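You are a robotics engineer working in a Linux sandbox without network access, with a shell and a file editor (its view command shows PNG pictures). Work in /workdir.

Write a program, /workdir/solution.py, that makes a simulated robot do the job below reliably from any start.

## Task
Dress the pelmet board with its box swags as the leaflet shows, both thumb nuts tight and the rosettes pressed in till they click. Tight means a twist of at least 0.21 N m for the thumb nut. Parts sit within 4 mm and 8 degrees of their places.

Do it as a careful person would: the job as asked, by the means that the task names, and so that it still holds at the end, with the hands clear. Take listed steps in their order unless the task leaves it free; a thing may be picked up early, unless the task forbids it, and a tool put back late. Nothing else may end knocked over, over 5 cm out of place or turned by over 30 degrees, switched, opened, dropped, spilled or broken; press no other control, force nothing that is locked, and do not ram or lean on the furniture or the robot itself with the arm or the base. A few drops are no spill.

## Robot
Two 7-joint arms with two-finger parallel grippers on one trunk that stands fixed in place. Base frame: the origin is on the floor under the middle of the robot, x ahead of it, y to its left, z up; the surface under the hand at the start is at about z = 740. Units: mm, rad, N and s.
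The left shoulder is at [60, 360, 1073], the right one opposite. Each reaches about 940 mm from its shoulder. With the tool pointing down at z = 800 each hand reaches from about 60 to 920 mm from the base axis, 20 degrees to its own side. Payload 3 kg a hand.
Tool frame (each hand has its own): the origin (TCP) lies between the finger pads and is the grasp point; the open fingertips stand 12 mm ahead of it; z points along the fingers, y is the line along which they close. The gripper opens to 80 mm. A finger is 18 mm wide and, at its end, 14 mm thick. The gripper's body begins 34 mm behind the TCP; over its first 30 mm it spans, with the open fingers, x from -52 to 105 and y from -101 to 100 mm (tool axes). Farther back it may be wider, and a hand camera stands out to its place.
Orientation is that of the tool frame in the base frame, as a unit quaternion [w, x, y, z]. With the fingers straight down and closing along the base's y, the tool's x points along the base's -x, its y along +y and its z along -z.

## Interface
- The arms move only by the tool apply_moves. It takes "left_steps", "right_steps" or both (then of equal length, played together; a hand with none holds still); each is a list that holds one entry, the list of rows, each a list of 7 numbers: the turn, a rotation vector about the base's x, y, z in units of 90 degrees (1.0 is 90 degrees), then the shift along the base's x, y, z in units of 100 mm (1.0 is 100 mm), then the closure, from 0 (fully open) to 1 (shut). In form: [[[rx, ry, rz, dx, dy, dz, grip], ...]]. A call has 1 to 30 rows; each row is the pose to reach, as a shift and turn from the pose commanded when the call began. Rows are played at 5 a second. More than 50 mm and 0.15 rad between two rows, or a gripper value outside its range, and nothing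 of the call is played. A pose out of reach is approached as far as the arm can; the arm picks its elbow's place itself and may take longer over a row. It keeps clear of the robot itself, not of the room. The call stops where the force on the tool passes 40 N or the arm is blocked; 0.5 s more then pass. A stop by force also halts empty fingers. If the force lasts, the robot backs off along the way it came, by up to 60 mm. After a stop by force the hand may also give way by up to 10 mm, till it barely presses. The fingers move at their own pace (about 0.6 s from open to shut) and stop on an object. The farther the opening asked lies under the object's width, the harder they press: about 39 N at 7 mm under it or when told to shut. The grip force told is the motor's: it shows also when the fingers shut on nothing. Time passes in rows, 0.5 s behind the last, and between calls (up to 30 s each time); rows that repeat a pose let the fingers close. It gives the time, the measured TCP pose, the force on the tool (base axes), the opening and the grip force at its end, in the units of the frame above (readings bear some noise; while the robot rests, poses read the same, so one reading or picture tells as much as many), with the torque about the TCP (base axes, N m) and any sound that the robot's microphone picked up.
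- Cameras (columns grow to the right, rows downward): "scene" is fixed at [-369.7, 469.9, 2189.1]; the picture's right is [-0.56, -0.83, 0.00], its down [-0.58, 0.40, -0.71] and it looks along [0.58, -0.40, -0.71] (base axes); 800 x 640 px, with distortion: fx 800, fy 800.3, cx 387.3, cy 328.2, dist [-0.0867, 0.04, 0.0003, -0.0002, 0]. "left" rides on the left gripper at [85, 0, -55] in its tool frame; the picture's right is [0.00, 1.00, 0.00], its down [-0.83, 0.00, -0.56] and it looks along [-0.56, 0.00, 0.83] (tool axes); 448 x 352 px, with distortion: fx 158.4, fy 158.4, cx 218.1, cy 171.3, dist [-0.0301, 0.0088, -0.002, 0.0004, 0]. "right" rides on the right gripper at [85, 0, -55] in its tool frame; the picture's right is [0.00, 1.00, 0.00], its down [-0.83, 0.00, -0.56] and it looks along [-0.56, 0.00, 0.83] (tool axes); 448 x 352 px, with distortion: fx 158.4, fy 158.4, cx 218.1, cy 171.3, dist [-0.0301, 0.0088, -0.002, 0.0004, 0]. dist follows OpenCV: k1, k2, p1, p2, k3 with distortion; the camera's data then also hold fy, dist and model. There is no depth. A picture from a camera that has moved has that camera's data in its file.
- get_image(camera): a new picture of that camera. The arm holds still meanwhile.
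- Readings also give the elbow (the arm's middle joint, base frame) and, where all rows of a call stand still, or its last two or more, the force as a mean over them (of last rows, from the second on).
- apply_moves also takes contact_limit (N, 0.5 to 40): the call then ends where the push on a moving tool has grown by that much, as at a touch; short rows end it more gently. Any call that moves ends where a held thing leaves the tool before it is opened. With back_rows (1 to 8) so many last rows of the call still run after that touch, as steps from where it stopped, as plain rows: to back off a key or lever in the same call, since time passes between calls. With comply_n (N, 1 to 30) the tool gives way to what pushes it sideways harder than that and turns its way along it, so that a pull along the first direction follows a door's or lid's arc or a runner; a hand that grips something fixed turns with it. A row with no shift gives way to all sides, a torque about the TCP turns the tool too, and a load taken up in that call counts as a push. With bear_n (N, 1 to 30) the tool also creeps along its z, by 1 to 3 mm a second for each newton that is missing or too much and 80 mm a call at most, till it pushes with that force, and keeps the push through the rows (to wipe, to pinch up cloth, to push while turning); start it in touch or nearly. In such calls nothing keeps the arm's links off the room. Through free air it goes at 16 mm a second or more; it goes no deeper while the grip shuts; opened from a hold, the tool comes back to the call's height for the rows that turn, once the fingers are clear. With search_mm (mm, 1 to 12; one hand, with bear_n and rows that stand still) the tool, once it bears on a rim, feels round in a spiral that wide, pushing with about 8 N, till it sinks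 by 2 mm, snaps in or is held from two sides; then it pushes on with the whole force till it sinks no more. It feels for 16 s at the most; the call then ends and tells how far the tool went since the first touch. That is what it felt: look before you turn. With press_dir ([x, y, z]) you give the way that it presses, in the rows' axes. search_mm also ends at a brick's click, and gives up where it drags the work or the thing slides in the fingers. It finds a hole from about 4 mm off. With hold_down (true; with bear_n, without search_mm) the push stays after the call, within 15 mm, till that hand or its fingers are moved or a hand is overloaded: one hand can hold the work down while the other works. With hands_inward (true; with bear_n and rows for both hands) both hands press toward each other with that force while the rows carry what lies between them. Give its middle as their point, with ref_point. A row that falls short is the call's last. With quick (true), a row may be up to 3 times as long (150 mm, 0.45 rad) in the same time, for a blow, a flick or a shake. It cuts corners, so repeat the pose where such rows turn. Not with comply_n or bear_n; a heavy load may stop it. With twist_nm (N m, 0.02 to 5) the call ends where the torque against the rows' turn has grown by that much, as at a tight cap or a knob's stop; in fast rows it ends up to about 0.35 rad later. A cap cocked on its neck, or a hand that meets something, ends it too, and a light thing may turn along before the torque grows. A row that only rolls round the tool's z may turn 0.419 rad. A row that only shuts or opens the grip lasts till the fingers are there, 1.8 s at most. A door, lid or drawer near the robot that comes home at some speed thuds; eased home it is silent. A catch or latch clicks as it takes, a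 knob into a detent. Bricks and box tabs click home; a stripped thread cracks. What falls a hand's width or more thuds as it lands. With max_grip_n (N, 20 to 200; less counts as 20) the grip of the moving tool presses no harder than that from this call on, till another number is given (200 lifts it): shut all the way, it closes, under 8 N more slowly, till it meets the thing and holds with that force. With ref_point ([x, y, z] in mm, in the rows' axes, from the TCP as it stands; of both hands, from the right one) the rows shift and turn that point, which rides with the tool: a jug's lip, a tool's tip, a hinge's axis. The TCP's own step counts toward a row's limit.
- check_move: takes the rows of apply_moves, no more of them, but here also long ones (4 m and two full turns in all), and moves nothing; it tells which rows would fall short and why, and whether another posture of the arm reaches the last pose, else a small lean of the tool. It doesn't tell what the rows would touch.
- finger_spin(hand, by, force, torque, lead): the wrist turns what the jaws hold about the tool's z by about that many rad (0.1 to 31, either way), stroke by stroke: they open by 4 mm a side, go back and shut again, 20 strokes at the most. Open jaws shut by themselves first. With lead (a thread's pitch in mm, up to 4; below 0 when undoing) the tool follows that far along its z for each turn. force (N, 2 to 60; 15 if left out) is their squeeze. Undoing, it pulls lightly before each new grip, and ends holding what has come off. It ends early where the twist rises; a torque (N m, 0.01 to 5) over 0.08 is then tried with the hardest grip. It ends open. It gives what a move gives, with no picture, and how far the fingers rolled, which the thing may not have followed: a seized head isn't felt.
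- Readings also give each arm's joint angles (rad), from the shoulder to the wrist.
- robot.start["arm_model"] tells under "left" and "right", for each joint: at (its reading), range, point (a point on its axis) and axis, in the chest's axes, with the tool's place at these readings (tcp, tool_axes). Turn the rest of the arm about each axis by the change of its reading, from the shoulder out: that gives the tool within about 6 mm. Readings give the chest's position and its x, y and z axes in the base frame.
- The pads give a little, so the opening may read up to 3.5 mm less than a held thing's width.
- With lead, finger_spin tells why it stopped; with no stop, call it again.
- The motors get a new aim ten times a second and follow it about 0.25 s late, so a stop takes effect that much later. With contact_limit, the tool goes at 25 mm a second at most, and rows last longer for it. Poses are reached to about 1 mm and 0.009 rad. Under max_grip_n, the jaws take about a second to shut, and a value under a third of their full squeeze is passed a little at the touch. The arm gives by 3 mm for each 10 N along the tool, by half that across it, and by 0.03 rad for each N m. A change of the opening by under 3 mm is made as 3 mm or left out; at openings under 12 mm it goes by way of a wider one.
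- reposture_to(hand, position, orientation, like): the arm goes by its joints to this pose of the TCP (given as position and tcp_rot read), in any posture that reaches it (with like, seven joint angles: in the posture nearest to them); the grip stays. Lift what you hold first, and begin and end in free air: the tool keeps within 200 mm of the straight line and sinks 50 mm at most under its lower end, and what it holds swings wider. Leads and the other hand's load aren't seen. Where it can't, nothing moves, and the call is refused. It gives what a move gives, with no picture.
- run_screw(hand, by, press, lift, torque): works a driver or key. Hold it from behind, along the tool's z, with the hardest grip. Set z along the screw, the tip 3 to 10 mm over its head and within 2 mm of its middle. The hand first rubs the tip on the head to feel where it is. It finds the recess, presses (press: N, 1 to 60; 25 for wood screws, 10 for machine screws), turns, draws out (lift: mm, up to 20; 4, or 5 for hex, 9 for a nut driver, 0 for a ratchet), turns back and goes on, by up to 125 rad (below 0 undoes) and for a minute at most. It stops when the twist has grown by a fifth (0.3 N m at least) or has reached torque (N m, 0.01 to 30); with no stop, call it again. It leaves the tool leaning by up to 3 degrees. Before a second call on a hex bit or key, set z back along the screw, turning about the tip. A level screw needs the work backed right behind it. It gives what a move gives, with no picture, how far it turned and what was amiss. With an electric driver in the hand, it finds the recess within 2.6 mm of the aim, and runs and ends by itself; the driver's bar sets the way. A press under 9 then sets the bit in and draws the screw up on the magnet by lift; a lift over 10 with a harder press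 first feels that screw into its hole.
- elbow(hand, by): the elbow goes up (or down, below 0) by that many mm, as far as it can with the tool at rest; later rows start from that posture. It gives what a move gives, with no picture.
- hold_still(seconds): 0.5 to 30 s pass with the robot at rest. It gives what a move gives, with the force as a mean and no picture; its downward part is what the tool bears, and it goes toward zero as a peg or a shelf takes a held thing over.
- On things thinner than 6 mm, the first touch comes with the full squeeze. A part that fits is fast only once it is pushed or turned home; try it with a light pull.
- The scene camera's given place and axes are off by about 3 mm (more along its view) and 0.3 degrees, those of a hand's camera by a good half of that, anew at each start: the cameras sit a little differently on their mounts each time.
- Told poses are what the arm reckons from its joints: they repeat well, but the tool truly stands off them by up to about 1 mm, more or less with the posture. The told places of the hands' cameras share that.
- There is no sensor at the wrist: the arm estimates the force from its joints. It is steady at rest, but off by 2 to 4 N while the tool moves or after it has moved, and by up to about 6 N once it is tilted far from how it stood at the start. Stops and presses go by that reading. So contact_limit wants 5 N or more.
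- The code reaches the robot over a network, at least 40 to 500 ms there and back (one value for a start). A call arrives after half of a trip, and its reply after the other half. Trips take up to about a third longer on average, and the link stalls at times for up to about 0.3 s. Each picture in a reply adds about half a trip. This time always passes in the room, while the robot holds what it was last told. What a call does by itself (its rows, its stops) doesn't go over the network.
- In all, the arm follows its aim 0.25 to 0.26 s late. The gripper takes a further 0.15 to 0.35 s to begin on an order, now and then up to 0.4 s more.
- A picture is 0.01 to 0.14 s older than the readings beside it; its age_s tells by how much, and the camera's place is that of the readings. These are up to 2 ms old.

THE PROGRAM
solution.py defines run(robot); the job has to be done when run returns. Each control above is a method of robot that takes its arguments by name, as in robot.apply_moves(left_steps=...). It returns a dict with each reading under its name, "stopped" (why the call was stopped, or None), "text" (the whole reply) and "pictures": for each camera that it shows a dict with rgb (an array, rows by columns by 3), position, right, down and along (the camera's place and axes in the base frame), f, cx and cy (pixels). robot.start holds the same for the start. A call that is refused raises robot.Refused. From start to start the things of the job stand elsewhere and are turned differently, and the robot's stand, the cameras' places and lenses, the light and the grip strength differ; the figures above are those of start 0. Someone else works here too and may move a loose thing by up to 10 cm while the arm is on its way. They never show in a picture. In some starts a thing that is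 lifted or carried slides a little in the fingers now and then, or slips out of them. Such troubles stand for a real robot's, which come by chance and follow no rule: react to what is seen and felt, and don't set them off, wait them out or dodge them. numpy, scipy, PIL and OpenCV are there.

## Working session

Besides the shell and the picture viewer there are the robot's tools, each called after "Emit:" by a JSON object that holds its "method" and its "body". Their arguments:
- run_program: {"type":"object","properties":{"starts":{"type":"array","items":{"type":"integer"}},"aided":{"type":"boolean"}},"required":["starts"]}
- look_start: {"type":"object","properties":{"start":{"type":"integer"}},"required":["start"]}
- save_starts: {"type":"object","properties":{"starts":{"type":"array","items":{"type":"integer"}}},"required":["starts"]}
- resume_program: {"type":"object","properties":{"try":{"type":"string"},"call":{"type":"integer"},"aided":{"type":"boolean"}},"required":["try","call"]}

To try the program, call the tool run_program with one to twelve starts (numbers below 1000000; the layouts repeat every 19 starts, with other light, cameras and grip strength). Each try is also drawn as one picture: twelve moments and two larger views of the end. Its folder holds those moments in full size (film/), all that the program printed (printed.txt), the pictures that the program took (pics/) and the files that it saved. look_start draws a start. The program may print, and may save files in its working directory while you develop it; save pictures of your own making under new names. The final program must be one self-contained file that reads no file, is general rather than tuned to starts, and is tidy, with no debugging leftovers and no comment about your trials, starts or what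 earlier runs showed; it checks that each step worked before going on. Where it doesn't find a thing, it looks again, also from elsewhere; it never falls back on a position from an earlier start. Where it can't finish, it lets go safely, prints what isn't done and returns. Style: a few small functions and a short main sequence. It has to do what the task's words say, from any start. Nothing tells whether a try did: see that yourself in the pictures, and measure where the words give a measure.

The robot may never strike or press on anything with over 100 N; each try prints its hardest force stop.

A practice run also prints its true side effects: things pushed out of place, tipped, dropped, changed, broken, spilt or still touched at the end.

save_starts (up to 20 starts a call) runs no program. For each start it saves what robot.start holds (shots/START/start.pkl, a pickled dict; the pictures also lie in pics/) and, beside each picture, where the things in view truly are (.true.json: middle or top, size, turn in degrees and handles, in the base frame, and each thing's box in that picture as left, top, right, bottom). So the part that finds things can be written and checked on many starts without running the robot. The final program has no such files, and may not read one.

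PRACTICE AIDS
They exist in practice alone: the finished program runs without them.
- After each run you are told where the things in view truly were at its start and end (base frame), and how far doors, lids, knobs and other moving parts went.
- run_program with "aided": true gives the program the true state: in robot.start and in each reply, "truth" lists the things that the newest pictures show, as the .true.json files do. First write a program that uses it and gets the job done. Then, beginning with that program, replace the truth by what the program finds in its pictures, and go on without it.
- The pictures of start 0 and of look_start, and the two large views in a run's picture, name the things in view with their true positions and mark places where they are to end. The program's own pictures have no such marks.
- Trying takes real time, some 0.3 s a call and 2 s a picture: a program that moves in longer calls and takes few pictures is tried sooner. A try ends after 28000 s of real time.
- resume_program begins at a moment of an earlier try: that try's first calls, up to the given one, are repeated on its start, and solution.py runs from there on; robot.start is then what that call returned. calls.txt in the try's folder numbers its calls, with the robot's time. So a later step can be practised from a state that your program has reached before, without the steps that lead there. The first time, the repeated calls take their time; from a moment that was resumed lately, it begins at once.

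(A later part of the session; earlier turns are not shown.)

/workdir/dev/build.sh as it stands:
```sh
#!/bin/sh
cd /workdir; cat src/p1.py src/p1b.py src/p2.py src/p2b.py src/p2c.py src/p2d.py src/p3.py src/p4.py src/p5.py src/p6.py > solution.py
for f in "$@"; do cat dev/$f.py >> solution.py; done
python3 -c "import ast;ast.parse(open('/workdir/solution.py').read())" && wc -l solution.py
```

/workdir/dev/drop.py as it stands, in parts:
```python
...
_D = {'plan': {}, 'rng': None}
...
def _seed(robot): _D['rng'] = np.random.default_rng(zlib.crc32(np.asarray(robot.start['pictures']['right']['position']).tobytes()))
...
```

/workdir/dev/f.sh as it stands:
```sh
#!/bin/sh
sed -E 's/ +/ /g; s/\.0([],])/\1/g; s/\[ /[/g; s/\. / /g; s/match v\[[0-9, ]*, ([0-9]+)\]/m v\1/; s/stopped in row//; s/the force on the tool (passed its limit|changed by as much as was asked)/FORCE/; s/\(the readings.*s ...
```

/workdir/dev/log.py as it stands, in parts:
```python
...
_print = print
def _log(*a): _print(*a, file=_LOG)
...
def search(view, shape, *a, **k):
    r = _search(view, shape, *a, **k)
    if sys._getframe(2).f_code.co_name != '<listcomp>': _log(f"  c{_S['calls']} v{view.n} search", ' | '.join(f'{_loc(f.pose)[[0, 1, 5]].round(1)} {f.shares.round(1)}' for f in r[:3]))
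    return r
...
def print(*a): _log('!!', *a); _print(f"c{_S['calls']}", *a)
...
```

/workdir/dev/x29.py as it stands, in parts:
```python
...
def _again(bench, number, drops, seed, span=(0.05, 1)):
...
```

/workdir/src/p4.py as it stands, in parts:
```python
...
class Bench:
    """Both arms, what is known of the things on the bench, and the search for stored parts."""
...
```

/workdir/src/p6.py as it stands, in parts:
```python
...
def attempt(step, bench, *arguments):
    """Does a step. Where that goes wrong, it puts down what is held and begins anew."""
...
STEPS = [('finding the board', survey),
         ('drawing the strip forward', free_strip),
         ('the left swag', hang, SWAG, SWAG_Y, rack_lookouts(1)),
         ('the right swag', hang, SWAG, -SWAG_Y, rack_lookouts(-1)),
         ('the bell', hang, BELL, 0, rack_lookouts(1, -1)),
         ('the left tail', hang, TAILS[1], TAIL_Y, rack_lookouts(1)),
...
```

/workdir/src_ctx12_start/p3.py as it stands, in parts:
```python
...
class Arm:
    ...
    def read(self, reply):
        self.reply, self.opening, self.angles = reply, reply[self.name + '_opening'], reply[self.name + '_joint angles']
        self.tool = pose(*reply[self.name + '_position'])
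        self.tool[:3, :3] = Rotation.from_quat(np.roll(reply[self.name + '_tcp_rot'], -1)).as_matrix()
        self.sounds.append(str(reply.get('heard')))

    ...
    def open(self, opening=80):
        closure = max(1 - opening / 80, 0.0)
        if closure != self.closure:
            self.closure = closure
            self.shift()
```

```bash
cd /workdir && cat > dev/x31.py <<'EOF'

def _drops(robot, firsts, last, per=2, most=5):
    global print
    _seed(robot); rng = _D['rng']; first = rng.choice(firsts); bench = Bench(robot); print = lambda *a: _log('!!', *a)
    for number, (_, step, *a) in enumerate(STEPS[:last + 1]):
        if number < first or step in (tighten, press_rosette): attempt(step, bench, *a); continue
        _log('== AGAIN', STEPS[number][0]); _print(STEPS[number][0], end=': ')
        most -= per
        if not _again(bench, number, per, rng.integers(1000)) or most <= 0: break
EOF
echo "
def run(robot): _drops(robot, (2, 2, 3), 3, 2, 4)" > dev/x32.py; dev/build.sh log drop x29 x31 x32
```

```text
1671 solution.py
```

Emit:
{"method": "run_program", "body": {"starts": [0,1,2,3,4,5,6,15], "aided": true}}

```text
start 0: the program ran to its end; ended at 713 s after 262 calls; force stops 0; side effects: none; picture: runs/063_start0/film.png
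truly, at the start (base frame, mm): sample swag middle [587.0, 235.0, 815.0], turned -90.0 degrees; sample swag middle [587.0, -535.0, 815.0], turned -90.0 degrees; pleated tail middle [733.0, 160.0, 832.0], turned -90.0 degrees; pleated tail middle [733.0, -460.0, 832.0], turned -90.0 degrees; fabric bell middle [732.0, 260.0, 858.0], turned -90.0 degrees; cover strip middle [647.0, -173.0, 756.0], turned -90.0 degrees; thumb nut middle [576.0, -149.0, 747.0], turned -62.0 degrees; gold rosette middle [760.0, -554.0, 814.0], turned -90.0 degrees; thumb nut middle [548.0, -91.0, 747.0], turned -84.0 degrees; gold rosette middle [760.0, -626.0, 814.0], turned -90.0 degrees
truly, at the end (base frame, mm): sample swag middle [703.0, -93.0, 757.0], turned -82.0 degrees; sample swag middle [587.0, -535.0, 815.0], turned -90.0 degrees; pleated tail middle [733.0, 160.0, 832.0], turned -90.0 degrees; pleated tail middle [733.0, -460.0, 832.0], turned -90.0 degrees; fabric bell middle [732.0, 260.0, 858.0], turned -90.0 degrees; cover strip middle [584.0, -175.0, 753.0], turned -90.0 degrees; thumb nut middle [544.0, -300.0, 747.0], turned -69.0 degrees; gold rosette middle [760.0, -554.0, 814.0], turned -90.0 degrees; thumb nut middle [542.0, -50.0, 747.0], turned -68.0 degrees; gold rosette middle [760.0, -626.0, 814.0], turned -90.0 degrees
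the left swag: LOST after 2 drops

start 1: the program ran to its end; ended at 1379 s after 471 calls; force stops 0; side effects: none; picture: runs/063_start1/film.png
truly, at the start (base frame, mm): sample swag middle [587.0, 235.0, 815.0], turned -90.0 degrees; sample swag middle [587.0, -535.0, 815.0], turned -90.0 degrees; pleated tail middle [733.0, 160.0, 832.0], turned -90.0 degrees; pleated tail middle [733.0, -460.0, 832.0], turned -90.0 degrees; fabric bell middle [732.0, 260.0, 858.0], turned -90.0 degrees; cover strip middle [665.0, -131.0, 756.0], turned -95.0 degrees; thumb nut middle [560.0, -51.0, 747.0], turned -120.0 degrees; gold rosette middle [760.0, -554.0, 814.0], turned -90.0 degrees; thumb nut middle [583.0, -154.0, 747.0], turned -87.0 degrees; gold rosette middle [760.0, -626.0, 814.0], turned -90.0 degrees
truly, at the end (base frame, mm): sample swag middle [727.0, -37.0, 870.0], turned -90.0 degrees; sample swag middle [592.0, -306.0, 762.0], turned -99.0 degrees; pleated tail middle [733.0, 160.0, 832.0], turned -90.0 degrees; pleated tail middle [733.0, -460.0, 832.0], turned -90.0 degrees; fabric bell middle [732.0, 260.0, 858.0], turned -90.0 degrees; cover strip middle [632.0, -131.0, 753.0], turned -113.0 degrees; thumb nut middle [537.0, 30.0, 747.0], turned -124.0 degrees; gold rosette middle [760.0, -554.0, 814.0], turned -90.0 degrees; thumb nut middle [535.0, -256.0, 747.0], turned -85.0 degrees; gold rosette middle [760.0, -626.0, 814.0], turned -90.0 degrees
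the left swag: PLACED after 2 drops
the right swag: solution.py:1035: UserWarning: Optimal rotation is not uniquely or poorly defined for the given sets of vectors.
  turn = Rotation.align_vectors(ways, [left[:3, 2], right[:3, 2], right[:3, 0] + 0.9 * left[:3, 0]])[0].as_rotvec(degrees=True)
LOST after 1 drops

start 2: the program ran to its end; ended at 1585 s after 526 calls; force stops 0; side effects: pm swag r was dropped, not set down; picture: runs/063_start2/film.png
truly, at the start (base frame, mm): sample swag middle [587.0, 235.0, 815.0], turned -90.0 degrees; sample swag middle [587.0, -535.0, 815.0], turned -90.0 degrees; pleated tail middle [733.0, 160.0, 832.0], turned -90.0 degrees; pleated tail middle [733.0, -460.0, 832.0], turned -90.0 degrees; fabric bell middle [732.0, 260.0, 858.0], turned -90.0 degrees; cover strip middle [650.0, -170.0, 756.0], turned -90.0 degrees; thumb nut middle [586.0, -142.0, 747.0], turned -96.0 degrees; gold rosette middle [761.0, -554.0, 814.0], turned -90.0 degrees; thumb nut middle [573.0, -209.0, 747.0], turned -102.0 degrees; gold rosette middle [761.0, -626.0, 814.0], turned -90.0 degrees
truly, at the end (base frame, mm): sample swag middle [727.0, -35.0, 870.0], turned -90.0 degrees; sample swag middle [727.0, -264.0, 870.0], turned -90.0 degrees; pleated tail middle [733.0, 160.0, 832.0], turned -90.0 degrees; pleated tail middle [733.0, -460.0, 832.0], turned -90.0 degrees; fabric bell middle [732.0, 259.0, 858.0], turned -90.0 degrees; cover strip middle [583.0, -171.0, 753.0], turned -85.0 degrees; thumb nut middle [531.0, -45.0, 747.0], turned -108.0 degrees; gold rosette middle [761.0, -554.0, 814.0], turned -90.0 degrees; thumb nut middle [543.0, -295.0, 747.0], turned -102.0 degrees; gold rosette middle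 [760.0, -622.0, 818.0], turned -96.0 degrees; pelmet leaflet middle [1069.0, -150.0, 973.0], turned -90.0 degrees
the right swag: solution.py:1035: UserWarning: Optimal rotation is not uniquely or poorly defined for the given sets of vectors.
  turn = Rotation.align_vectors(ways, [left[:3, 2], right[:3, 2], right[:3, 0] + 0.9 * left[:3, 0]])[0].as_rotvec(degrees=True)
PLACED after 2 drops

start 3: the program ran to its end; ended at 354 s after 137 calls; force stops 0; side effects: none; picture: runs/063_start3/film.png
truly, at the start (base frame, mm): sample swag middle [587.0, 235.0, 815.0], turned -90.0 degrees; sample swag middle [587.0, -535.0, 815.0], turned -90.0 degrees; pleated tail middle [733.0, 160.0, 832.0], turned -90.0 degrees; pleated tail middle [733.0, -460.0, 832.0], turned -90.0 degrees; fabric bell middle [732.0, 260.0, 858.0], turned -90.0 degrees; cover strip middle [657.0, -127.0, 756.0], turned -90.0 degrees; thumb nut middle [576.0, -159.0, 747.0], turned -100.0 degrees; gold rosette middle [760.0, -554.0, 814.0], turned -90.0 degrees; thumb nut middle [569.0, -102.0, 747.0], turned -119.0 degrees; gold rosette middle [760.0, -626.0, 814.0], turned -90.0 degrees
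truly, at the end (base frame, mm): sample swag middle [689.0, 15.0, 762.0], turned -94.0 degrees; sample swag middle [587.0, -535.0, 815.0], turned -90.0 degrees; pleated tail middle [733.0, 160.0, 832.0], turned -90.0 degrees; pleated tail middle [733.0, -460.0, 832.0], turned -90.0 degrees; fabric bell middle [732.0, 260.0, 858.0], turned -90.0 degrees; cover strip middle [590.0, -126.0, 754.0], turned -90.0 degrees; thumb nut middle [543.0, -251.0, 747.0], turned -100.0 degrees; gold rosette middle [760.0, -554.0, 814.0], turned -90.0 degrees; thumb nut middle [544.0, -2.0, 747.0], turned -89.0 degrees; gold rosette middle [760.0, -626.0, 814.0], turned -90.0 degrees
the left swag: LOST after 1 drops

start 4: the program ran to its end; ended at 394 s after 177 calls; force stops 0; side effects: pm swag l on the floor; picture: runs/063_start4/film.png
truly, at the start (base frame, mm): sample swag middle [587.0, 235.0, 815.0], turned -90.0 degrees; sample swag middle [587.0, -535.0, 815.0], turned -90.0 degrees; pleated tail middle [733.0, 160.0, 832.0], turned -90.0 degrees; pleated tail middle [733.0, -460.0, 832.0], turned -90.0 degrees; fabric bell middle [732.0, 260.0, 858.0], turned -90.0 degrees; cover strip middle [667.0, -142.0, 756.0], turned -99.0 degrees; thumb nut middle [555.0, -64.0, 747.0], turned -104.0 degrees; gold rosette middle [760.0, -554.0, 814.0], turned -90.0 degrees; thumb nut middle [551.0, -140.0, 747.0], turned -95.0 degrees; gold rosette middle [760.0, -626.0, 814.0], turned -90.0 degrees
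truly, at the end (base frame, mm): sample swag middle [254.0, 206.0, 11.0], turned -97.0 degrees; sample swag middle [587.0, -535.0, 815.0], turned -90.0 degrees; pleated tail middle [733.0, 160.0, 832.0], turned -90.0 degrees; pleated tail middle [733.0, -460.0, 832.0], turned -90.0 degrees; fabric bell middle [732.0, 260.0, 858.0], turned -90.0 degrees; cover strip middle [585.0, -142.0, 753.0], turned -91.0 degrees; thumb nut middle [543.0, -18.0, 747.0], turned -104.0 degrees; gold rosette middle [760.0, -554.0, 814.0], turned -90.0 degrees; thumb nut middle [542.0, -268.0, 747.0], turned -95.0 degrees; gold rosette middle [760.0, -626.0, 814.0], turned -90.0 degrees
the left swag: LOST after 1 drops

start 5: the program ran to its end; ended at 494 s after 181 calls; force stops 0; side effects: pm swag l on the floor; picture: runs/063_start5/film.png
truly, at the start (base frame, mm): sample swag middle [587.0, 235.0, 815.0], turned -90.0 degrees; sample swag middle [587.0, -535.0, 815.0], turned -90.0 degrees; pleated tail middle [733.0, 160.0, 832.0], turned -90.0 degrees; pleated tail middle [733.0, -460.0, 832.0], turned -90.0 degrees; fabric bell middle [732.0, 260.0, 858.0], turned -90.0 degrees; cover strip middle [641.0, -157.0, 756.0], turned -87.0 degrees; thumb nut middle [552.0, -100.0, 747.0], turned -100.0 degrees; gold rosette middle [760.0, -554.0, 814.0], turned -90.0 degrees; thumb nut middle [552.0, -173.0, 747.0], turned -115.0 degrees; gold rosette middle [760.0, -626.0, 814.0], turned -90.0 degrees
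truly, at the end (base frame, mm): sample swag middle [469.0, -531.0, 11.0], turned -148.0 degrees; sample swag middle [587.0, -535.0, 815.0], turned -90.0 degrees; pleated tail middle [733.0, 160.0, 832.0], turned -90.0 degrees; pleated tail middle [733.0, -460.0, 832.0], turned -90.0 degrees; fabric bell middle [732.0, 260.0, 858.0], turned -90.0 degrees; cover strip middle [599.0, -157.0, 756.0], turned -90.0 degrees; thumb nut middle [543.0, -31.0, 747.0], turned -101.0 degrees; gold rosette middle [760.0, -554.0, 814.0], turned -90.0 degrees; thumb nut middle [542.0, -280.0, 747.0], turned -114.0 degrees; gold rosette middle [760.0, -626.0, 814.0], turned -90.0 degrees
the left swag: LOST after 1 drops

start 6: the program ran to its end; ended at 473 s after 186 calls; force stops 0; side effects: pm swag l on the floor; picture: runs/063_start6/film.png
truly, at the start (base frame, mm): sample swag middle [587.0, 235.0, 815.0], turned -90.0 degrees; sample swag middle [587.0, -535.0, 815.0], turned -90.0 degrees; pleated tail middle [733.0, 160.0, 832.0], turned -90.0 degrees; pleated tail middle [733.0, -460.0, 832.0], turned -90.0 degrees; fabric bell middle [732.0, 260.0, 858.0], turned -90.0 degrees; cover strip middle [679.0, -151.0, 756.0], turned -88.0 degrees; thumb nut middle [558.0, -123.0, 747.0], turned -122.0 degrees; gold rosette middle [760.0, -554.0, 814.0], turned -90.0 degrees; thumb nut middle [561.0, -233.0, 747.0], turned -81.0 degrees; gold rosette middle [760.0, -626.0, 814.0], turned -90.0 degrees
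truly, at the end (base frame, mm): sample swag middle [369.0, 230.0, 25.0], turned -37.0 degrees; sample swag middle [587.0, -535.0, 815.0], turned -90.0 degrees; pleated tail middle [733.0, 160.0, 832.0], turned -90.0 degrees; pleated tail middle [733.0, -460.0, 832.0], turned -90.0 degrees; fabric bell middle [732.0, 260.0, 858.0], turned -90.0 degrees; cover strip middle [588.0, -152.0, 754.0], turned -90.0 degrees; thumb nut middle [541.0, -26.0, 747.0], turned -121.0 degrees; gold rosette middle [760.0, -554.0, 814.0], turned -90.0 degrees; thumb nut middle [542.0, -276.0, 747.0], turned -81.0 degrees; pelmet leaflet middle [1069.0, -150.0, 973.0], turned -90.0 degrees
the left swag: LOST after 2 drops

start 15: the program ran to its end; ended at 955 s after 362 calls; force stops 0; side effects: none; picture: runs/063_start15/film.png
truly, at the start (base frame, mm): sample swag middle [581.0, -249.0, 815.0], turned -135.0 degrees; sample swag middle [37.0, -793.0, 815.0], turned -135.0 degrees; pleated tail middle [632.0, -405.0, 832.0], turned -135.0 degrees; pleated tail middle [193.0, -844.0, 832.0], turned -135.0 degrees; fabric bell middle [701.0, -334.0, 858.0], turned -135.0 degrees; cover strip middle [365.0, -569.0, 756.0], turned -137.0 degrees; thumb nut middle [324.0, -480.0, 747.0], turned -151.0 degrees; gold rosette middle [146.0, -930.0, 814.0], turned -135.0 degrees; thumb nut middle [244.0, -556.0, 747.0], turned -119.0 degrees; gold rosette middle [95.0, -980.0, 814.0], turned -135.0 degrees
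truly, at the end (base frame, mm): sample swag middle [488.0, -539.0, 870.0], turned -135.0 degrees; sample swag middle [634.0, -642.0, 789.0], turned -127.0 degrees; pleated tail middle [632.0, -405.0, 832.0], turned -135.0 degrees; pleated tail middle [193.0, -844.0, 832.0], turned -135.0 degrees; fabric bell middle [701.0, -334.0, 858.0], turned -135.0 degrees; cover strip middle [310.0, -513.0, 753.0], turned -136.0 degrees; thumb nut middle [369.0, -397.0, 747.0], turned -127.0 degrees; gold rosette middle [146.0, -930.0, 814.0], turned -135.0 degrees; thumb nut middle [191.0, -572.0, 747.0], turned -114.0 degrees; gold rosette middle [95.0, -980.0, 814.0], turned -135.0 degrees; pelmet leaflet middle [650.0, -862.0, 973.0], turned -135.0 degrees
the left swag: PLACED after 2 drops
the right swag: LOST after 1 drops
```

```bash
cd /workdir; for s in 0 1 2; do echo "--- $s"; awk '/AGAIN/{p=1} p' runs/063_start$s/log.txt | grep -E "DROP|match|PLAN|!!|row [0-9]|AGAIN|HELD|thud" | grep -v "sink/" | sed -E 's/up \[[^]]*\] TRUE/T/; s/ [0-9]+s$//; s/centre //' | dev/f.sh 165; done
```

```text
--- 0
== AGAIN the left swag
 c79 t156 l carry/apply_ [-110.17 186.88 9.79 -0.09 -0.09 -89.97] F [-0.3, -1.8, 0.5] o 47.6 thud 
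 DROP swag near [-104 163 4.] call 80
!! the held thing left the tool
 c101 m v22 q 0.58 [-131 181 -164.] T [-130 182 -162.] tilt 81 vs 83 
 c115 m v25 q 0.59 [-131 181 -164.] T [-130 182 -162.] tilt 81 vs 82 
 PLAN [('l', [-22, 90, -37], [1, 0.2, 0.1], 66), ('r', [-6, -24, 5], [0, 0, -1], 34)] down [0.25 0.22 -0.94] out [-5 -4 29.]
 c121 m v26 RE [-130 183 -164.] T [-130 182 -162.] tilt 81 vs 82 moved [-0 0 1 1 -0 -0.]
 c136 m v29 RE [-125 191 216.] T [-130 191 216.] tilt 61 vs 62 moved [-2 1 -3 3 -2 2.]
 HELD TRUE [-53 113 -26.] tilt 1 vs 0 est [-52 114 -29.]
 DROP swag near [-63 130 25.] call 154
!! the held thing left the tool
 c176 m v37 q 0.94 [-59 88 -167.] T [-58 90 -165.] tilt 76 vs 73 
 c188 m v40 q 0.83 [-59 88 -167.] T [-58 90 -165.] tilt 76 vs 73 
 PLAN [('rL', [-32, 58, -75], [0.9, -0.4, -0.2], 63)] down [0.16 -0.38 -0.91] out [-84 8 23.]
 c194 m v41 RE [-57 87 -167.] T [-58 90 -165.] tilt 76 vs 74 moved [2 -0 2 -1 1 0.]
!! the fingers missed the swag
 c220 m v48 q 0.94 [-36 57 -168.] T [-35 58 -167.] tilt 74 vs 71 
 c232 m v51 q 0.79 [-36 57 -169.] T [-35 58 -167.] tilt 74 vs 71 
!! the swag lies out of reach
 c250 m v58 q 0.93 [-36 58 -168.] T [-35 58 -167.] tilt 74 vs 72 
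 c262 m v61 q 0.79 [-35 58 -169.] T [-35 58 -167.] tilt 74 vs 71 
!! the swag lies out of reach
--- 1
== AGAIN the left swag
 DROP swag near [-147 194 -19.] call 78
!! the held thing left the tool
 c99 m v24 q 0.53 [-118 208 -165.] T [-115 207 -164.] tilt 89 vs 91 
 c113 m v27 q 0.52 [-117 207 -166.] T [-115 207 -164.] tilt 89 vs 89 
 PLAN [('rL', [-28, 36, -91], [0.9, -0.1, 0.4], 59)] down [0.43 0 -0.9 ] out [-32 -0 23.]
 c120 m v28 RE [-116 207 -167.] T [-115 207 -164.] tilt 89 vs 89 moved [-0 -0 1 -0 -0 0.]
!! the swag had to be drawn out of a corner
 c149 m v35 q 0.51 [-135 204 -164.] T [-132 204 -165.] tilt 89 vs 92 
 c163 m v38 q 0.50 [-134 203 -167.] T [-132 204 -165.] tilt 89 vs 88 
 PLAN [('l', [-22, 90, -37], [1, 0.2, 0.1], 66), ('r', [-6, -24, 5], [0, 0, -1], 34)] down [0.13 0.25 -0.96] out [-3 -5 29.]
 c169 m v39 RE [-133 204 -168.] T [-132 204 -165.] tilt 89 vs 88 moved [1 -0 1 1 0 -0.]
 c184 m v42 RE [-126 186 213.] T [-128 186 213.] tilt 60 vs 60 moved [2 2 0 0 -3 4.]
 HELD TRUE [-52 113 -28.] tilt 0 vs 0 est [-53 115 -28.]
 DROP swag near [-42 114 38.] call 202
!! the held thing left the tool
 c224 m v50 q 0.52 [-213 27 -154.] T [-207 23 -155.] tilt 111 vs 104 
 c235 m v53 q 0.52 [-213 25 -154.] T [-207 23 -155.] tilt 111 vs 107 
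 PLAN [('l', [-22, 105, -35], [-1, 0, 0], 52), ('r', [-6, -24, 5], [0, 0, -1], 34)] down [0.32 0.06 -0.94] out [-6 -1 29.]
 c243 m v54 RE [-210 24 -155.] T [-207 23 -155.] tilt 111 vs 109 moved [-4 -3 -2 -0 -2 -0.]
 c258 m v57 RE [-74 187 239.] T [-73 187 240.] tilt 49 vs 46 moved [-3 -3 -4 1 2 -2.]
 HELD TRUE [-49 112 -28.] tilt 3 vs 0 est [-52 115 -28.]
 c285 t770 r bear/apply_ [-6.87 89.88 15.85 0.49 -1.26 89.56] F [0.1, 0.5, 2.8] o 33.6 row 9 (right hand): it sank and bears again, or is held from two sides 
== AGAIN the right swag
 c306 t807 r carry/apply_ [-109.92 -185.87 7.65 0.37 -0.24 89.81] F [-0.6, 0.2, 0.3] o 47.6 thud 
 DROP swag near [-104 -162 3.] call 307
!! the held thing left the tool
 c329 m v70 q 0.86 [-83 -173 -163.] T [-81 -173 -162.] tilt 91 vs 92 
 c340 m v73 q 0.81 [-82 -173 -166.] T [-81 -173 -162.] tilt 91 vs 88 
!! the swag lies out of reach
 c359 m v80 q 0.86 [-82 -172 -163.] T [-81 -173 -162.] tilt 91 vs 92 
 c370 m v83 q 0.84 [-82 -172 -164.] T [-81 -173 -162.] tilt 91 vs 91 
 PLAN [('rL', [-26, -40, -79], [0.9, 0.3, 0.3], 62)] down [0.31 0.27 -0.91] out [-64 -5 23.]
 c375 m v84 RE [-80 -174 -164.] T [-81 -173 -162.] tilt 91 vs 92 moved [0 -0 2 -1 0 -0.]
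!! the swag had to be drawn out of a corner
 c402 m v91 q 0.74 [-94 -150 -162.] T [-90 -151 -162.] tilt 91 vs 84 
 c413 m v94 q 0.70 [-93 -150 -163.] T [-90 -151 -162.] tilt 91 vs 84 
 PLAN [('rL', [-26, 79, -59], [0.9, -0.4, 0.1], 54)] down [0.16 -0.44 -0.89] out [-50 9 23.]
 c418 m v95 RE [-94 -151 -163.] T [-90 -151 -162.] tilt 91 vs 85 moved [2 0 -1 -1 1 -0.]
!! the swag had to be drawn out of a corner
 c446 m v102 q 0.52 [-148 -155 -162.] T [-144 -157 -162.] tilt 81 vs 85 
 c457 m v105 q 0.52 [-146 -156 -162.] T [-144 -157 -162.] tilt 81 vs 85 
 PLAN [('r', [-22, -105, -35], [1, -0, 0], 52), ('l', [-22, 105, -35], [-1, 0, 0], 52), ('r', [-6, -24, 5], [0, 0, -1], 34)] down [0.1 0.05 -0.99] out [-2 -1 30.]
 c463 m v106 RE [-146 -155 -163.] T [-144 -157 -162.] tilt 81 vs 85 moved [0 -1 1 1 -0 -0.]
!! the fingers missed the swag
--- 2
== AGAIN the right swag
 DROP swag near [-147 -194 -19.] call 97
!! the held thing left the tool
 c118 m v27 q 0.58 [-125 -218 -162.] T [-122 -219 -160.] tilt 93 vs 93 
 c129 m v30 q 0.57 [-124 -219 -165.] T [-122 -219 -160.] tilt 93 vs 90 
 PLAN [('lL', [-30, 16, -115], [0.8, -0.3, 0.5], 35)] down [0.49 -0.32 -0.81] out [-26 7 21.]
 c136 m v31 RE [-123 -219 -165.] T [-122 -219 -160.] tilt 93 vs 90 moved [0 1 1 -1 -0 0.]
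!! the swag had to be drawn out of a corner
 c163 m v38 q 0.53 [-147 -212 -161.] T [-144 -212 -160.] tilt 93 vs 94 
 c174 m v41 q 0.51 [-147 -211 -164.] T [-144 -212 -160.] tilt 93 vs 91 
 PLAN [('r', [-22, -90, -37], [1, -0.2, 0.1], 66), ('l', [-22, 105, -35], [-1, 0, 0], 52), ('r', [-6, -24, 5], [0, 0, -1], 34)] down [0.1 -0.24 -0.97] out [-2 5 29.]
 c181 m v42 RE [-146 -211 -164.] T [-144 -212 -160.] tilt 93 vs 91 moved [0 1 1 -0 0 -0.]
 c194 m v45 RE [-151 147 262.] T [-156 159 268.] tilt 119 vs 121 moved [-10 -4 6 3 5 7.]
!! the fingers missed the swag
 c213 t598 r move/apply_ [-101.72 -509.29 -44.44 -18.41 -29.27 -62.76] F [1.1, 0.5, 4.2] o 69.4 row 3 (right hand): touch 
 c214 t599 r open/apply_ [-101.32 -509.5 -44.44 -18.4 -29.12 -62.71] F [0.1, -0.5, 3.2] o 75.4 thud 
 c232 m v52 q 0.85 [-71 -638 -173.] T [-68 -639 -174.] tilt 79 vs 76 
 c243 m v55 q 0.90 [-69 -640 -176.] T [-68 -639 -174.] tilt 79 vs 78 
 PLAN [('rL', [-28, -94, -43], [1, -0, 0], 59)] down [-0.22 0.07 -0.97] out [-67 -1 24.]
 c249 m v56 RE [-69 -639 -176.] T [-68 -639 -174.] tilt 79 vs 78 moved [-0 -0 0 -1 0 0.]
 c257 t751 r move/apply_ [-118.08 -548.34 16.57 -7.36 12.62 -94.05] F [0.4, 0.1, 0.8] o 61.7 row 8 (right hand): the held thing left the tool 
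!!  8 (right hand): the held thing left the tool
 c275 m v63 q 0.70 [-101 -508 -149.] T [-101 -509 -147.] tilt 71 vs 69 
 c286 m v66 q 0.81 [-101 -508 -150.] T [-101 -509 -147.] tilt 71 vs 69 
 PLAN [('r', [-22, -105, -35], [1, -0, 0], 52), ('l', [-22, 105, -35], [-1, 0, 0], 52), ('r', [-6, -24, 5], [0, 0, -1], 34)] down [0.38 0.36 -0.86] out [-8 -7 27.]
 c291 m v67 RE [-101 -508 -151.] T [-101 -509 -147.] tilt 71 vs 69 moved [1 -1 -1 1 0 -0.]
!! the fingers missed the swag
 c300 t892 r open/apply_ [-18.01 -499.87 277.05 18.33 -25.13 14.11] F [-0.9, 0.5, 0.3] o 79.8 thud 
 c316 m v74 q 0.73 [-104 -552 -175.] T [-102 -554 -174.] tilt 79 vs 77 
 c327 m v77 q 0.86 [-103 -553 -176.] T [-102 -554 -174.] tilt 79 vs 78 
 PLAN [('r', [-22, 90, -37], [1, 0, 0], 66), ('l', [-22, 40, -118], [0, 0, 1], 18), ('r', [-6, -24, 5], [0, 0, -1], 34)] down [0.09 0.19 -0.98] out [-2 -4 30.]
 c332 m v78 RE [-102 -552 -177.] T [-102 -554 -174.] tilt 79 vs 78 moved [0 -1 1 0 -0 -1.]
 c346 m v81 RE [-180 149 221.] T [-183 150 222.] tilt 133 vs 131 moved [-2 2 1 0 -1 1.]
 c363 m v84 RE [-134 163 264.] T [-134 160 268.] tilt 91 vs 90 moved [3 0 -5 1 2 1.]
 HELD TRUE [-52 -116 -26.] tilt 1 vs 0 est [-52 -113 -25.]
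 c380 t1123 r carry/apply_ [-110.33 -185.66 5.71 0.61 -0.36 89.43] F [-0.6, -0.7, 2.5] o 47.8 thud 
 DROP swag near [-104 -162 3.] call 381
!! the held thing left the tool
 c401 m v92 q 0.63 [-116 -198 -161.] T [-113 -199 -160.] tilt 84 vs 84 
 c412 m v95 q 0.61 [-116 -199 -162.] T [-113 -199 -160.] tilt 84 vs 84 
 PLAN [('r', [-22, -90, -37], [1, -0.2, 0.1], 66), ('l', [-22, 105, -35], [-1, 0, 0], 52), ('r', [-6, -24, 5], [0, 0, -1], 34)] down [0.22 -0.23 -0.95] out [-49 50 2
 c419 m v96 RE [-114 -199 -163.] T [-113 -199 -160.] tilt 84 vs 84 moved [0 0 1 -0 0 0.]
 c432 m v99 RE [-151 149 263.] T [-154 161 268.] tilt 120 vs 121 moved [-7 -4 5 3 5 6.]
 c438 t1318 r move/apply_ [-174.71 34.13 193.1 63.58 -64.22 73.05] F [-1.7, -2, 0.2] o 79.9 row 10 (left hand): the held thing left the tool 
!!  10 (left hand): the held thing left the tool
 c439 t1321 l put_back/repost [-88.04 217.24 280.02 -39.95 -4.54 -10.03] F [-0.8, -0.1, -1.3] o 0.0 thud 
 c444 t1342 l move/apply_ [-99.39 511.21 -34.72 18.97 -31.54 62.89] F [0.8, 1.2, -2] o 0.0 row 23 (left hand): touch 
 c466 m v106 q 0.43 [-150 193 -145.] T [-140 194 -135.] tilt 119 vs 91 
 c480 m v109 q 0.31 [-139 195 -143.] T [-140 194 -135.] tilt 119 vs 109 
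 PLAN [('l', [-22, 20, -127], [0, -0, 1], 18), ('r', [-6, -24, 5], [0, 0, -1], 34)] down [0.95 -0.05 -0.32] out [-19 1 16.]
 c487 m v110 RE [-133 195 -143.] T [-140 194 -135.] tilt 119 vs 110 moved [1 0 6 -1 -1 -2.]
 c503 m v113 RE [-128 154 254.] T [-125 152 255.] tilt 90 vs 90 moved [-3 4 1 -1 -1 1.]
 HELD TRUE [-53 -115 -27.] tilt 2 vs 0 est [-52 -114 -27.]
```

```bash
cd /workdir && for s in 3 4 5 6 15; do echo "--- $s"; awk '/AGAIN/{p=1} p' runs/063_start$s/log.txt | grep -E "DROP|match.*(RE|[0-9], [0-9]+, [0-9]+, [0-9]+, [0-9]+, [0-9]+\])|PLAN|!!|row [0-9]|AGAIN|thud" | grep -v "sink/" | sed -E 's/up \[[^]]*\] TRUE/T/; s/ [0-9]+s$//; s/centre //; s/moved.*//' | grep -v "!! the held" | uniq | dev/f.sh 135 | head -24; done; echo; grep -h -B3 "missed" runs/063*/log.txt | grep -E "open/" | awk '{print $1,$3,$NF}' | tr '\n' ';'
```

```text
--- 3
== AGAIN the left swag
 DROP swag near [-84 147 14.] call 74
 c107 m v25 q 0.85 [-49 166 -164.] T [-49 166 -164.] tilt 78 vs 76 
!! the swag lies out of reach
 c137 m v35 q 0.85 [-49 166 -164.] T [-49 166 -164.] tilt 78 vs 76 
!! the swag lies out of reach
--- 4
== AGAIN the left swag
 c81 t161 l carry/hold_s [-153.35 313.68 -14.07 -0.03 -0.15 -89.95] F [-0.3, 1, -0.8] o 47.6 thud 
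 DROP swag near [-148 289 -19.] call 81
 c108 m v25 q 0.39 [-24 -136 41.] T [-150 -385 -109.] tilt 0 vs 26 
 PLAN [('r', [-22, -105, -35], [-1, 0.2, -0.1], 52), ('l', [-6, 24, 5], [0, 0, -1], 34)] down [0.87 -0.14 -0.48] out [-17 3 20.]
!! the swag is not where it was
 c147 m v36 q 0.41 [86 -113 -31.] T [-150 -385 -109.] tilt 0 vs 30 
!! the swag lies out of reach
 c177 m v46 q 0.37 [83 -139 -18.] T [-150 -385 -109.] tilt 0 vs 25 
!! the swag lies out of reach
--- 5
== AGAIN the left swag
 DROP swag near [-42 114 38.] call 74
 c105 m v25 q 0.81 [-40 87 -119.] T [-43 88 -117.] tilt 20 vs 20 
 PLAN [('r', [-22, 105, -35], [0.9, -0.5, -0.1], 52), ('l', [-6, 24, 5], [0, 0, -1], 34)] down [0.85 -0.38 -0.36] out [-17 8 17.]
 c112 m v26 RE [-40 87 -119.] T [-43 88 -117.] tilt 20 vs 20 
!! the fingers missed the swag
 c133 t334 r open/apply_ [-335.69 -410.52 258.53 -0.15 -0 0.19] F [-1.1, -0.9, 0.8] o 79.9 thud, thud 
 c150 m v36 q 0.40 [87 -139 -17.] T [-148 -385 -110.] tilt 0 vs 24 
!! the swag lies out of reach
 c173 m v46 q 0.38 [-23 -122 45.] T [-148 -385 -110.] tilt 0 vs 35 
 PLAN [('r', [-22, -105, -35], [-1, 0.2, -0.1], 52), ('l', [-6, 24, 5], [0, 0, -1], 34)] down [0.85 -0.13 -0.5 ] out [-17 3 20.]
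!! the swag is not where it was
--- 6
== AGAIN the left swag
 DROP swag near [-147 226 -20.] call 75
 c106 m v25 q 0.73 [-157 284 -119.] T [-159 283 -118.] tilt 4 vs 4 
 PLAN [('r', [-6, -24, 5], [0, 0, -1], 34)] down [-0.06 -0.02 -1 ] out [-24 0 30.]
 c113 m v26 RE [-157 284 -119.] T [-159 283 -118.] tilt 4 vs 3 
 c127 t307 r carry/hold_s [-152.36 202.97 -14.21 0.12 0 89.65] F [-1.2, -1, -1.5] o 47.7 thud 
 DROP swag near [-147 227 -20.] call 127
 c158 m v37 q 0.40 [85 -82 -76.] T [-149 -384 -110.] tilt 0 vs 36 
!! the swag lies out of reach
 c186 m v47 q 0.40 [84 -117 -76.] T [-149 -384 -110.] tilt 0 vs 36 
!! the swag lies out of reach
--- 15
== AGAIN the left swag
 DROP swag near [-148 323 -19.] call 98
 c129 m v27 q 0.79 [-157 347 -100.] T [-155 349 -102.] tilt 3 vs 2 
 PLAN [('r', [-6, -24, 5], [0, 0, -1], 34)] down [0.02 -0.03 -1 ] out [-26 0 30.]
 c136 m v28 RE [-154 349 -101.] T [-155 349 -102.] tilt 3 vs 3 
 DROP swag near [-148 228 -19.] call 150
 c183 m v38 q 0.81 [-157 380 -100.] T [-155 380 -102.] tilt 3 vs 2 
 PLAN [('r', [-6, -24, 5], [0, 0, -1], 34)] down [0.03 -0.02 -1 ] out [-26 -0 30.]
 c190 m v39 RE [-155 380 -100.] T [-155 380 -102.] tilt 3 vs 3 
== AGAIN the right swag
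 DROP swag near [-146 -195 -19.] call 226
 c259 m v55 q 0.60 [-144 -210 -166.] T [-143 -209 -162.] tilt 91 vs 90 
 PLAN [('r', [-22, -90, -37], [1, -0.2, 0.1], 66), ('l', [-22, 105, -35], [-1, 0, 0], 52), ('r', [-6, -24, 5], [0, 0, -1], 34)] down [-
 c266 m v56 RE [-143 -210 -166.] T [-143 -209 -162.] tilt 91 vs 90 
 c272 t713 r swing/repost [15.29 48.15 197.98 10.2 -23.78 132.32] F [0, -1, -2.3] o 0.0 thud, thud stopped (right hand): the held thing
!! stopped (right hand): the held thing left the tool
 c302 m v66 q 0.35 [-29 -129 44.] T [-11 115 -54.] tilt 0 vs 26 
 PLAN [('r', [-6, -24, 5], [0, 0, -1], 34)] down [-0.34 0.29 -0.9 ] out [9 1 28.]
!! the swag is not where it was
 c335 m v77 q 0.43 [102 -105 -58.] T [-11 115 -54.] tilt 0 vs 137 
!! the swag lies out of reach
 c362 m v87 q 0.36 [79 -114 -32.] T [-11 115 -54.] tilt 0 vs 27 
!! the swag lies out of reach

c196 r 0.0;c197 r 71.8;c464 r 69.6;c466 r 60.2;c467 r 61.4;c200 l 80.0;c292 r 70.0;c294 r 61.1;c295 r 61.0;c113 r 69.7;c115 r 62.9;c116 r 63.1;
```

```bash
cd /workdir && python3 - <<'EOF'
import re,glob
for f in sorted(glob.glob('runs/063*/log.txt')):
    L=open(f).read().split('\n'); 
    for i,l in enumerate(L):
        if 'PLAN' in l:
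            os=[]
            for m in L[i+1:]:
                if 'PLAN' in m or 'HELD' in m or ' q 0.' in m: break
                k=re.search(r' ([lr]) open/.* o ([0-9.]+)',m)
                if k and k.group(2) not in('80.0','79.9'): os.append(k.group(1)+k.group(2))
                if '!!' in m: os.append(m[3:30])
            print(f[14:-8],re.sub(r'\.0|, \[[-0-9., ]*\](?=, \d)| ','',l.split('down')[0][8:]),*os[:9])
EOF
```

```text
0 [('l',[-22,90,-37],66),('r',[-6,-24,5],34)] l71.8 r51.9 r33.5 l75.3
0 [('rL',[-32,58,-75],63)] r0.0 r71.8 the fingers missed the swag
1 [('rL',[-28,36,-91],59)] r77.0 r57.6 r68.6 the swag had to be drawn ou r79.6
1 [('l',[-22,90,-37],66),('r',[-6,-24,5],34)] l71.4 r51.6 r33.6 l75.0
1 [('l',[-22,105,-35],52),('r',[-6,-24,5],34)] l70.0 l56.4 r52.0 r34.0 l61.2
1 [('rL',[-26,-40,-79],62)] r67.6 r70.8 the swag had to be drawn ou
1 [('rL',[-26,79,-59],54)] r72.0 r42.0 r62.6 the swag had to be drawn ou r79.6
1 [('r',[-22,-105,-35],52),('l',[-22,105,-35],52),('r',[-6,-24,5],34)] r69.6 r60.2 r61.4 the fingers missed the swag
15 [('r',[-6,-24,5],34)] r52.0 r33.7
15 [('r',[-6,-24,5],34)] r52.0 r33.5
15 [('r',[-22,-90,-37],66),('l',[-22,105,-35],52),('r',[-6,-24,5],34)] r71.3 stopped (right hand): the h r75.2
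15 [('r',[-6,-24,5],34)] the swag is not where it wa
2 [('lL',[-30,16,-115],35)] l52.6 l37.2 l43.9 the swag had to be drawn ou
2 [('r',[-22,-90,-37],66),('l',[-22,105,-35],52),('r',[-6,-24,5],34)] r72.6 l70.0 l0.0 l61.1 the fingers missed the swag r75.4
2 [('rL',[-28,-94,-43],59)] r77.0 r71.5 r71.6 stopped in row 8 (right han
2 [('r',[-22,-105,-35],52),('l',[-22,105,-35],52),('r',[-6,-24,5],34)] r70.0 r61.1 r61.0 the fingers missed the swag r79.8
2 [('r',[-22,90,-37],66),('l',[-22,40,-118],18),('r',[-6,-24,5],34)] r71.2 l35.6 l15.1 r75.0 r52.0 r33.7 l26.8 l79.6
2 [('r',[-22,-90,-37],66),('l',[-22,105,-35],52),('r',[-6,-24,5],34)] r72.0 l69.6 l59.9 r74.9 stopped in row 10 (left han l61.1
2 [('l',[-22,20,-127],18),('r',[-6,-24,5],34)] l35.5 l11.4 r51.8 r33.7 l27.0 l79.6
4 [('r',[-22,-105,-35],52),('l',[-6,24,5],34)] the swag is not where it wa
5 [('r',[-22,105,-35],52),('l',[-6,24,5],34)] r69.7 r62.9 r63.1 the fingers missed the swag
5 [('r',[-22,-105,-35],52),('l',[-6,24,5],34)] the swag is not where it wa
6 [('r',[-6,-24,5],34)] r51.5 r33.8
```

```bash
cd /workdir && ls runs/063_start2 | grep -v "^v[0-9]"; grep -rl "not set down" runs --include=*.txt --include=*.json 2>/dev/null | head; grep -E "^ +c(19[0-9]|2[01][0-9]|25[0-9]|29[0-9]|300|43[0-9]|44[0-9]|5[0-9][0-9]) " runs/063_start2/log.txt | grep -vE "search|match| q c" | dev/f.sh 140 | cut -c1-140 | tail -32; tail -3 runs/063_start2/calls.txt | cut -c1-200
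```

```text
calls.txt
film
film.png
fits.pkl
held.pkl
log.txt
matches.pkl
pics
plans.pkl
printed.txt
solution.py
 c214 t599 r open/apply_ [-101.32 -509.5 -44.44 -18.4 -29.12 -62.71] F [0.1, -0.5, 3.2] o 75.4 thud 
 c215 t600 r open/apply_ [-101.32 -509.4 -44.54 -18.4 -29 -62.72] F [0.2, -0.6, 3.1] o 80.0 
 c250 t737 r open/apply_ [-48.87 -547.9 -110.42 -7.23 12.87 -93.87] F [0, -0.2, 2.8] o 77.0 
 c252 t743 r open/apply_ [-58.57 -543.81 -154.93 -7.22 12.6 -93.64] F [0.9, 0.5, 2] o 71.5 
 c253 t744 r open/apply_ [-58.67 -543.91 -154.83 -7.22 12.34 -93.66] F [0.8, 0.3, 2.3] o 71.6 
 c257 t751 r move/apply_ [-118.08 -548.34 16.57 -7.36 12.62 -94.05] F [0.4, 0.1, 0.8] o 61.7 row 8 (right hand): the held thing left the too
 c258 t753 r open/apply_ [-117.98 -548.54 16.77 -7.23 12.49 -94.06] F [0.9, 1.2, 2.9] o 80.0 
 c292 t874 r open/apply_ [-27.62 -508.61 -51.64 18.58 -25.62 14.24] F [0.3, -0.7, 0.1] o 70.0 
 c294 t879 r open/apply_ [-10.09 -494.35 -90.65 18.33 -25.25 13.65] F [0.7, 0, -1.5] o 61.1 
 c295 t881 r open/apply_ [-10.09 -494.25 -90.75 18.33 -25.25 13.65] F [0.5, 0.2, -1.5] o 61.0 
 c300 t892 r open/apply_ [-18.01 -499.87 277.05 18.33 -25.13 14.11] F [-0.9, 0.5, 0.3] o 79.8 thud 
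 c432 v99 hand_over at [-94.36 171.16 233.74 97.74 95.14 63.84] moved [2.5 2.43 0.77 1.54 1.48 -4.35] [0.2 0 0 ]
 c433 t1305 l open/apply_ [-78.69 184.25 349.74 -77.59 -32.84 -37.3 ] F [-1, -1.7, -1] o 69.6 
 c435 t1311 l open/apply_ [-70.08 119.03 332.37 -71.6 -28.5 -35.28] F [-3.1, -2, 4.8] o 59.9 
 c436 t1313 r open/apply_ [-175.92 163.42 174.54 63.62 -63.72 72.81] F [-0.1, 0.3, -6.3] o 74.9 
 c437 t1314 r open/apply_ [-175.62 163.22 174.44 63.93 -63.75 72.71] F [-2.4, 2, -6.2] o 79.9 
 c438 t1318 r move/apply_ [-174.71 34.13 193.1 63.58 -64.22 73.05] F [-1.7, -2, 0.2] o 79.9 row 10 (left hand): the held thing left the tool
 c439 t1321 l put_back/repost [-88.04 217.24 280.02 -39.95 -4.54 -10.03] F [-0.8, -0.1, -1.3] o 0.0 thud 
 c444 t1342 l move/apply_ [-99.39 511.21 -34.72 18.97 -31.54 62.89] F [0.8, 1.2, -2] o 0.0 row 23 (left hand): touch 
 c445 t1344 l open/apply_ [-100.59 509.51 -34.12 19.6 -31.56 63.17] F [-0.4, 2, 2.6] o 61.1 
 c503 v113 hand_over at [-136.17 88.29 251.29 19.73 115.45 -116.86] moved [-0.05 -1.4 0.53 1.44 0.59 -1.16] [1 1 0.9]
 c504 t1543 r open/apply_ [-142.5 38.82 276.7 77.79 54 -54.01] F [-1, -1.6, -0.4] o 51.8 
 c506 t1548 r open/apply_ [-138.44 83.61 275.68 76.5 54.48 -54.48] F [-1.2, -0.5, 0] o 33.7 
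 c507 t1549 l open/apply_ [-111.44 216.45 241.12 -58.75 -83.36 -83.85] F [-0.8, 0.3, -1.2] o 27.0 
 c508 t1551 l open/apply_ [-111.44 216.35 241.12 -58.75 -83.36 -83.85] F [-0.6, 0.2, -1.1] o 79.6 
 c518 v114 measure at moved [-0.56 -0.06 -1.01 -0.1 0 -0.26] [0.77 1 0.85]
 c519 v115 measure at moved [-0.55 -0.1 -1.01 -0.07 0.01 0.08] [0.77 1 0.85]
 c519 v115 locate at [-0.24 -0.06 0.35 -0 0 -0 ] moved [-0.24 -0.06 0.35 -0 0 -0 ] [0.08 1 ]
 c522 t1580 r sink/apply_ [-5.96 -138.11 14.79 -0.28 -0.23 89.51] F [-0.1, -0.6, 4.9] o 33.6 
 c523 v116 measure at moved [-0.59 -0.1 -0.93 -0.06 -0.09 0.12] [0.9 1 0.8]
 c524 t1582 r open/apply_ [-6.06 -137.71 13.29 -0.15 0.27 89.51] F [-0.5, -0.3, 2.9] o 43.6 
 c526 v117 check_placed at [0.08 -113.81 11.28 -0.13 -0.02 -0.07] moved [0.33 0.25 -0.07 -0.13 -0.02 -0.07] [0.95 1 1 ]
524 1582.2 s apply_moves
525 1584.0 s apply_moves
526 1584.4 s get_image
```

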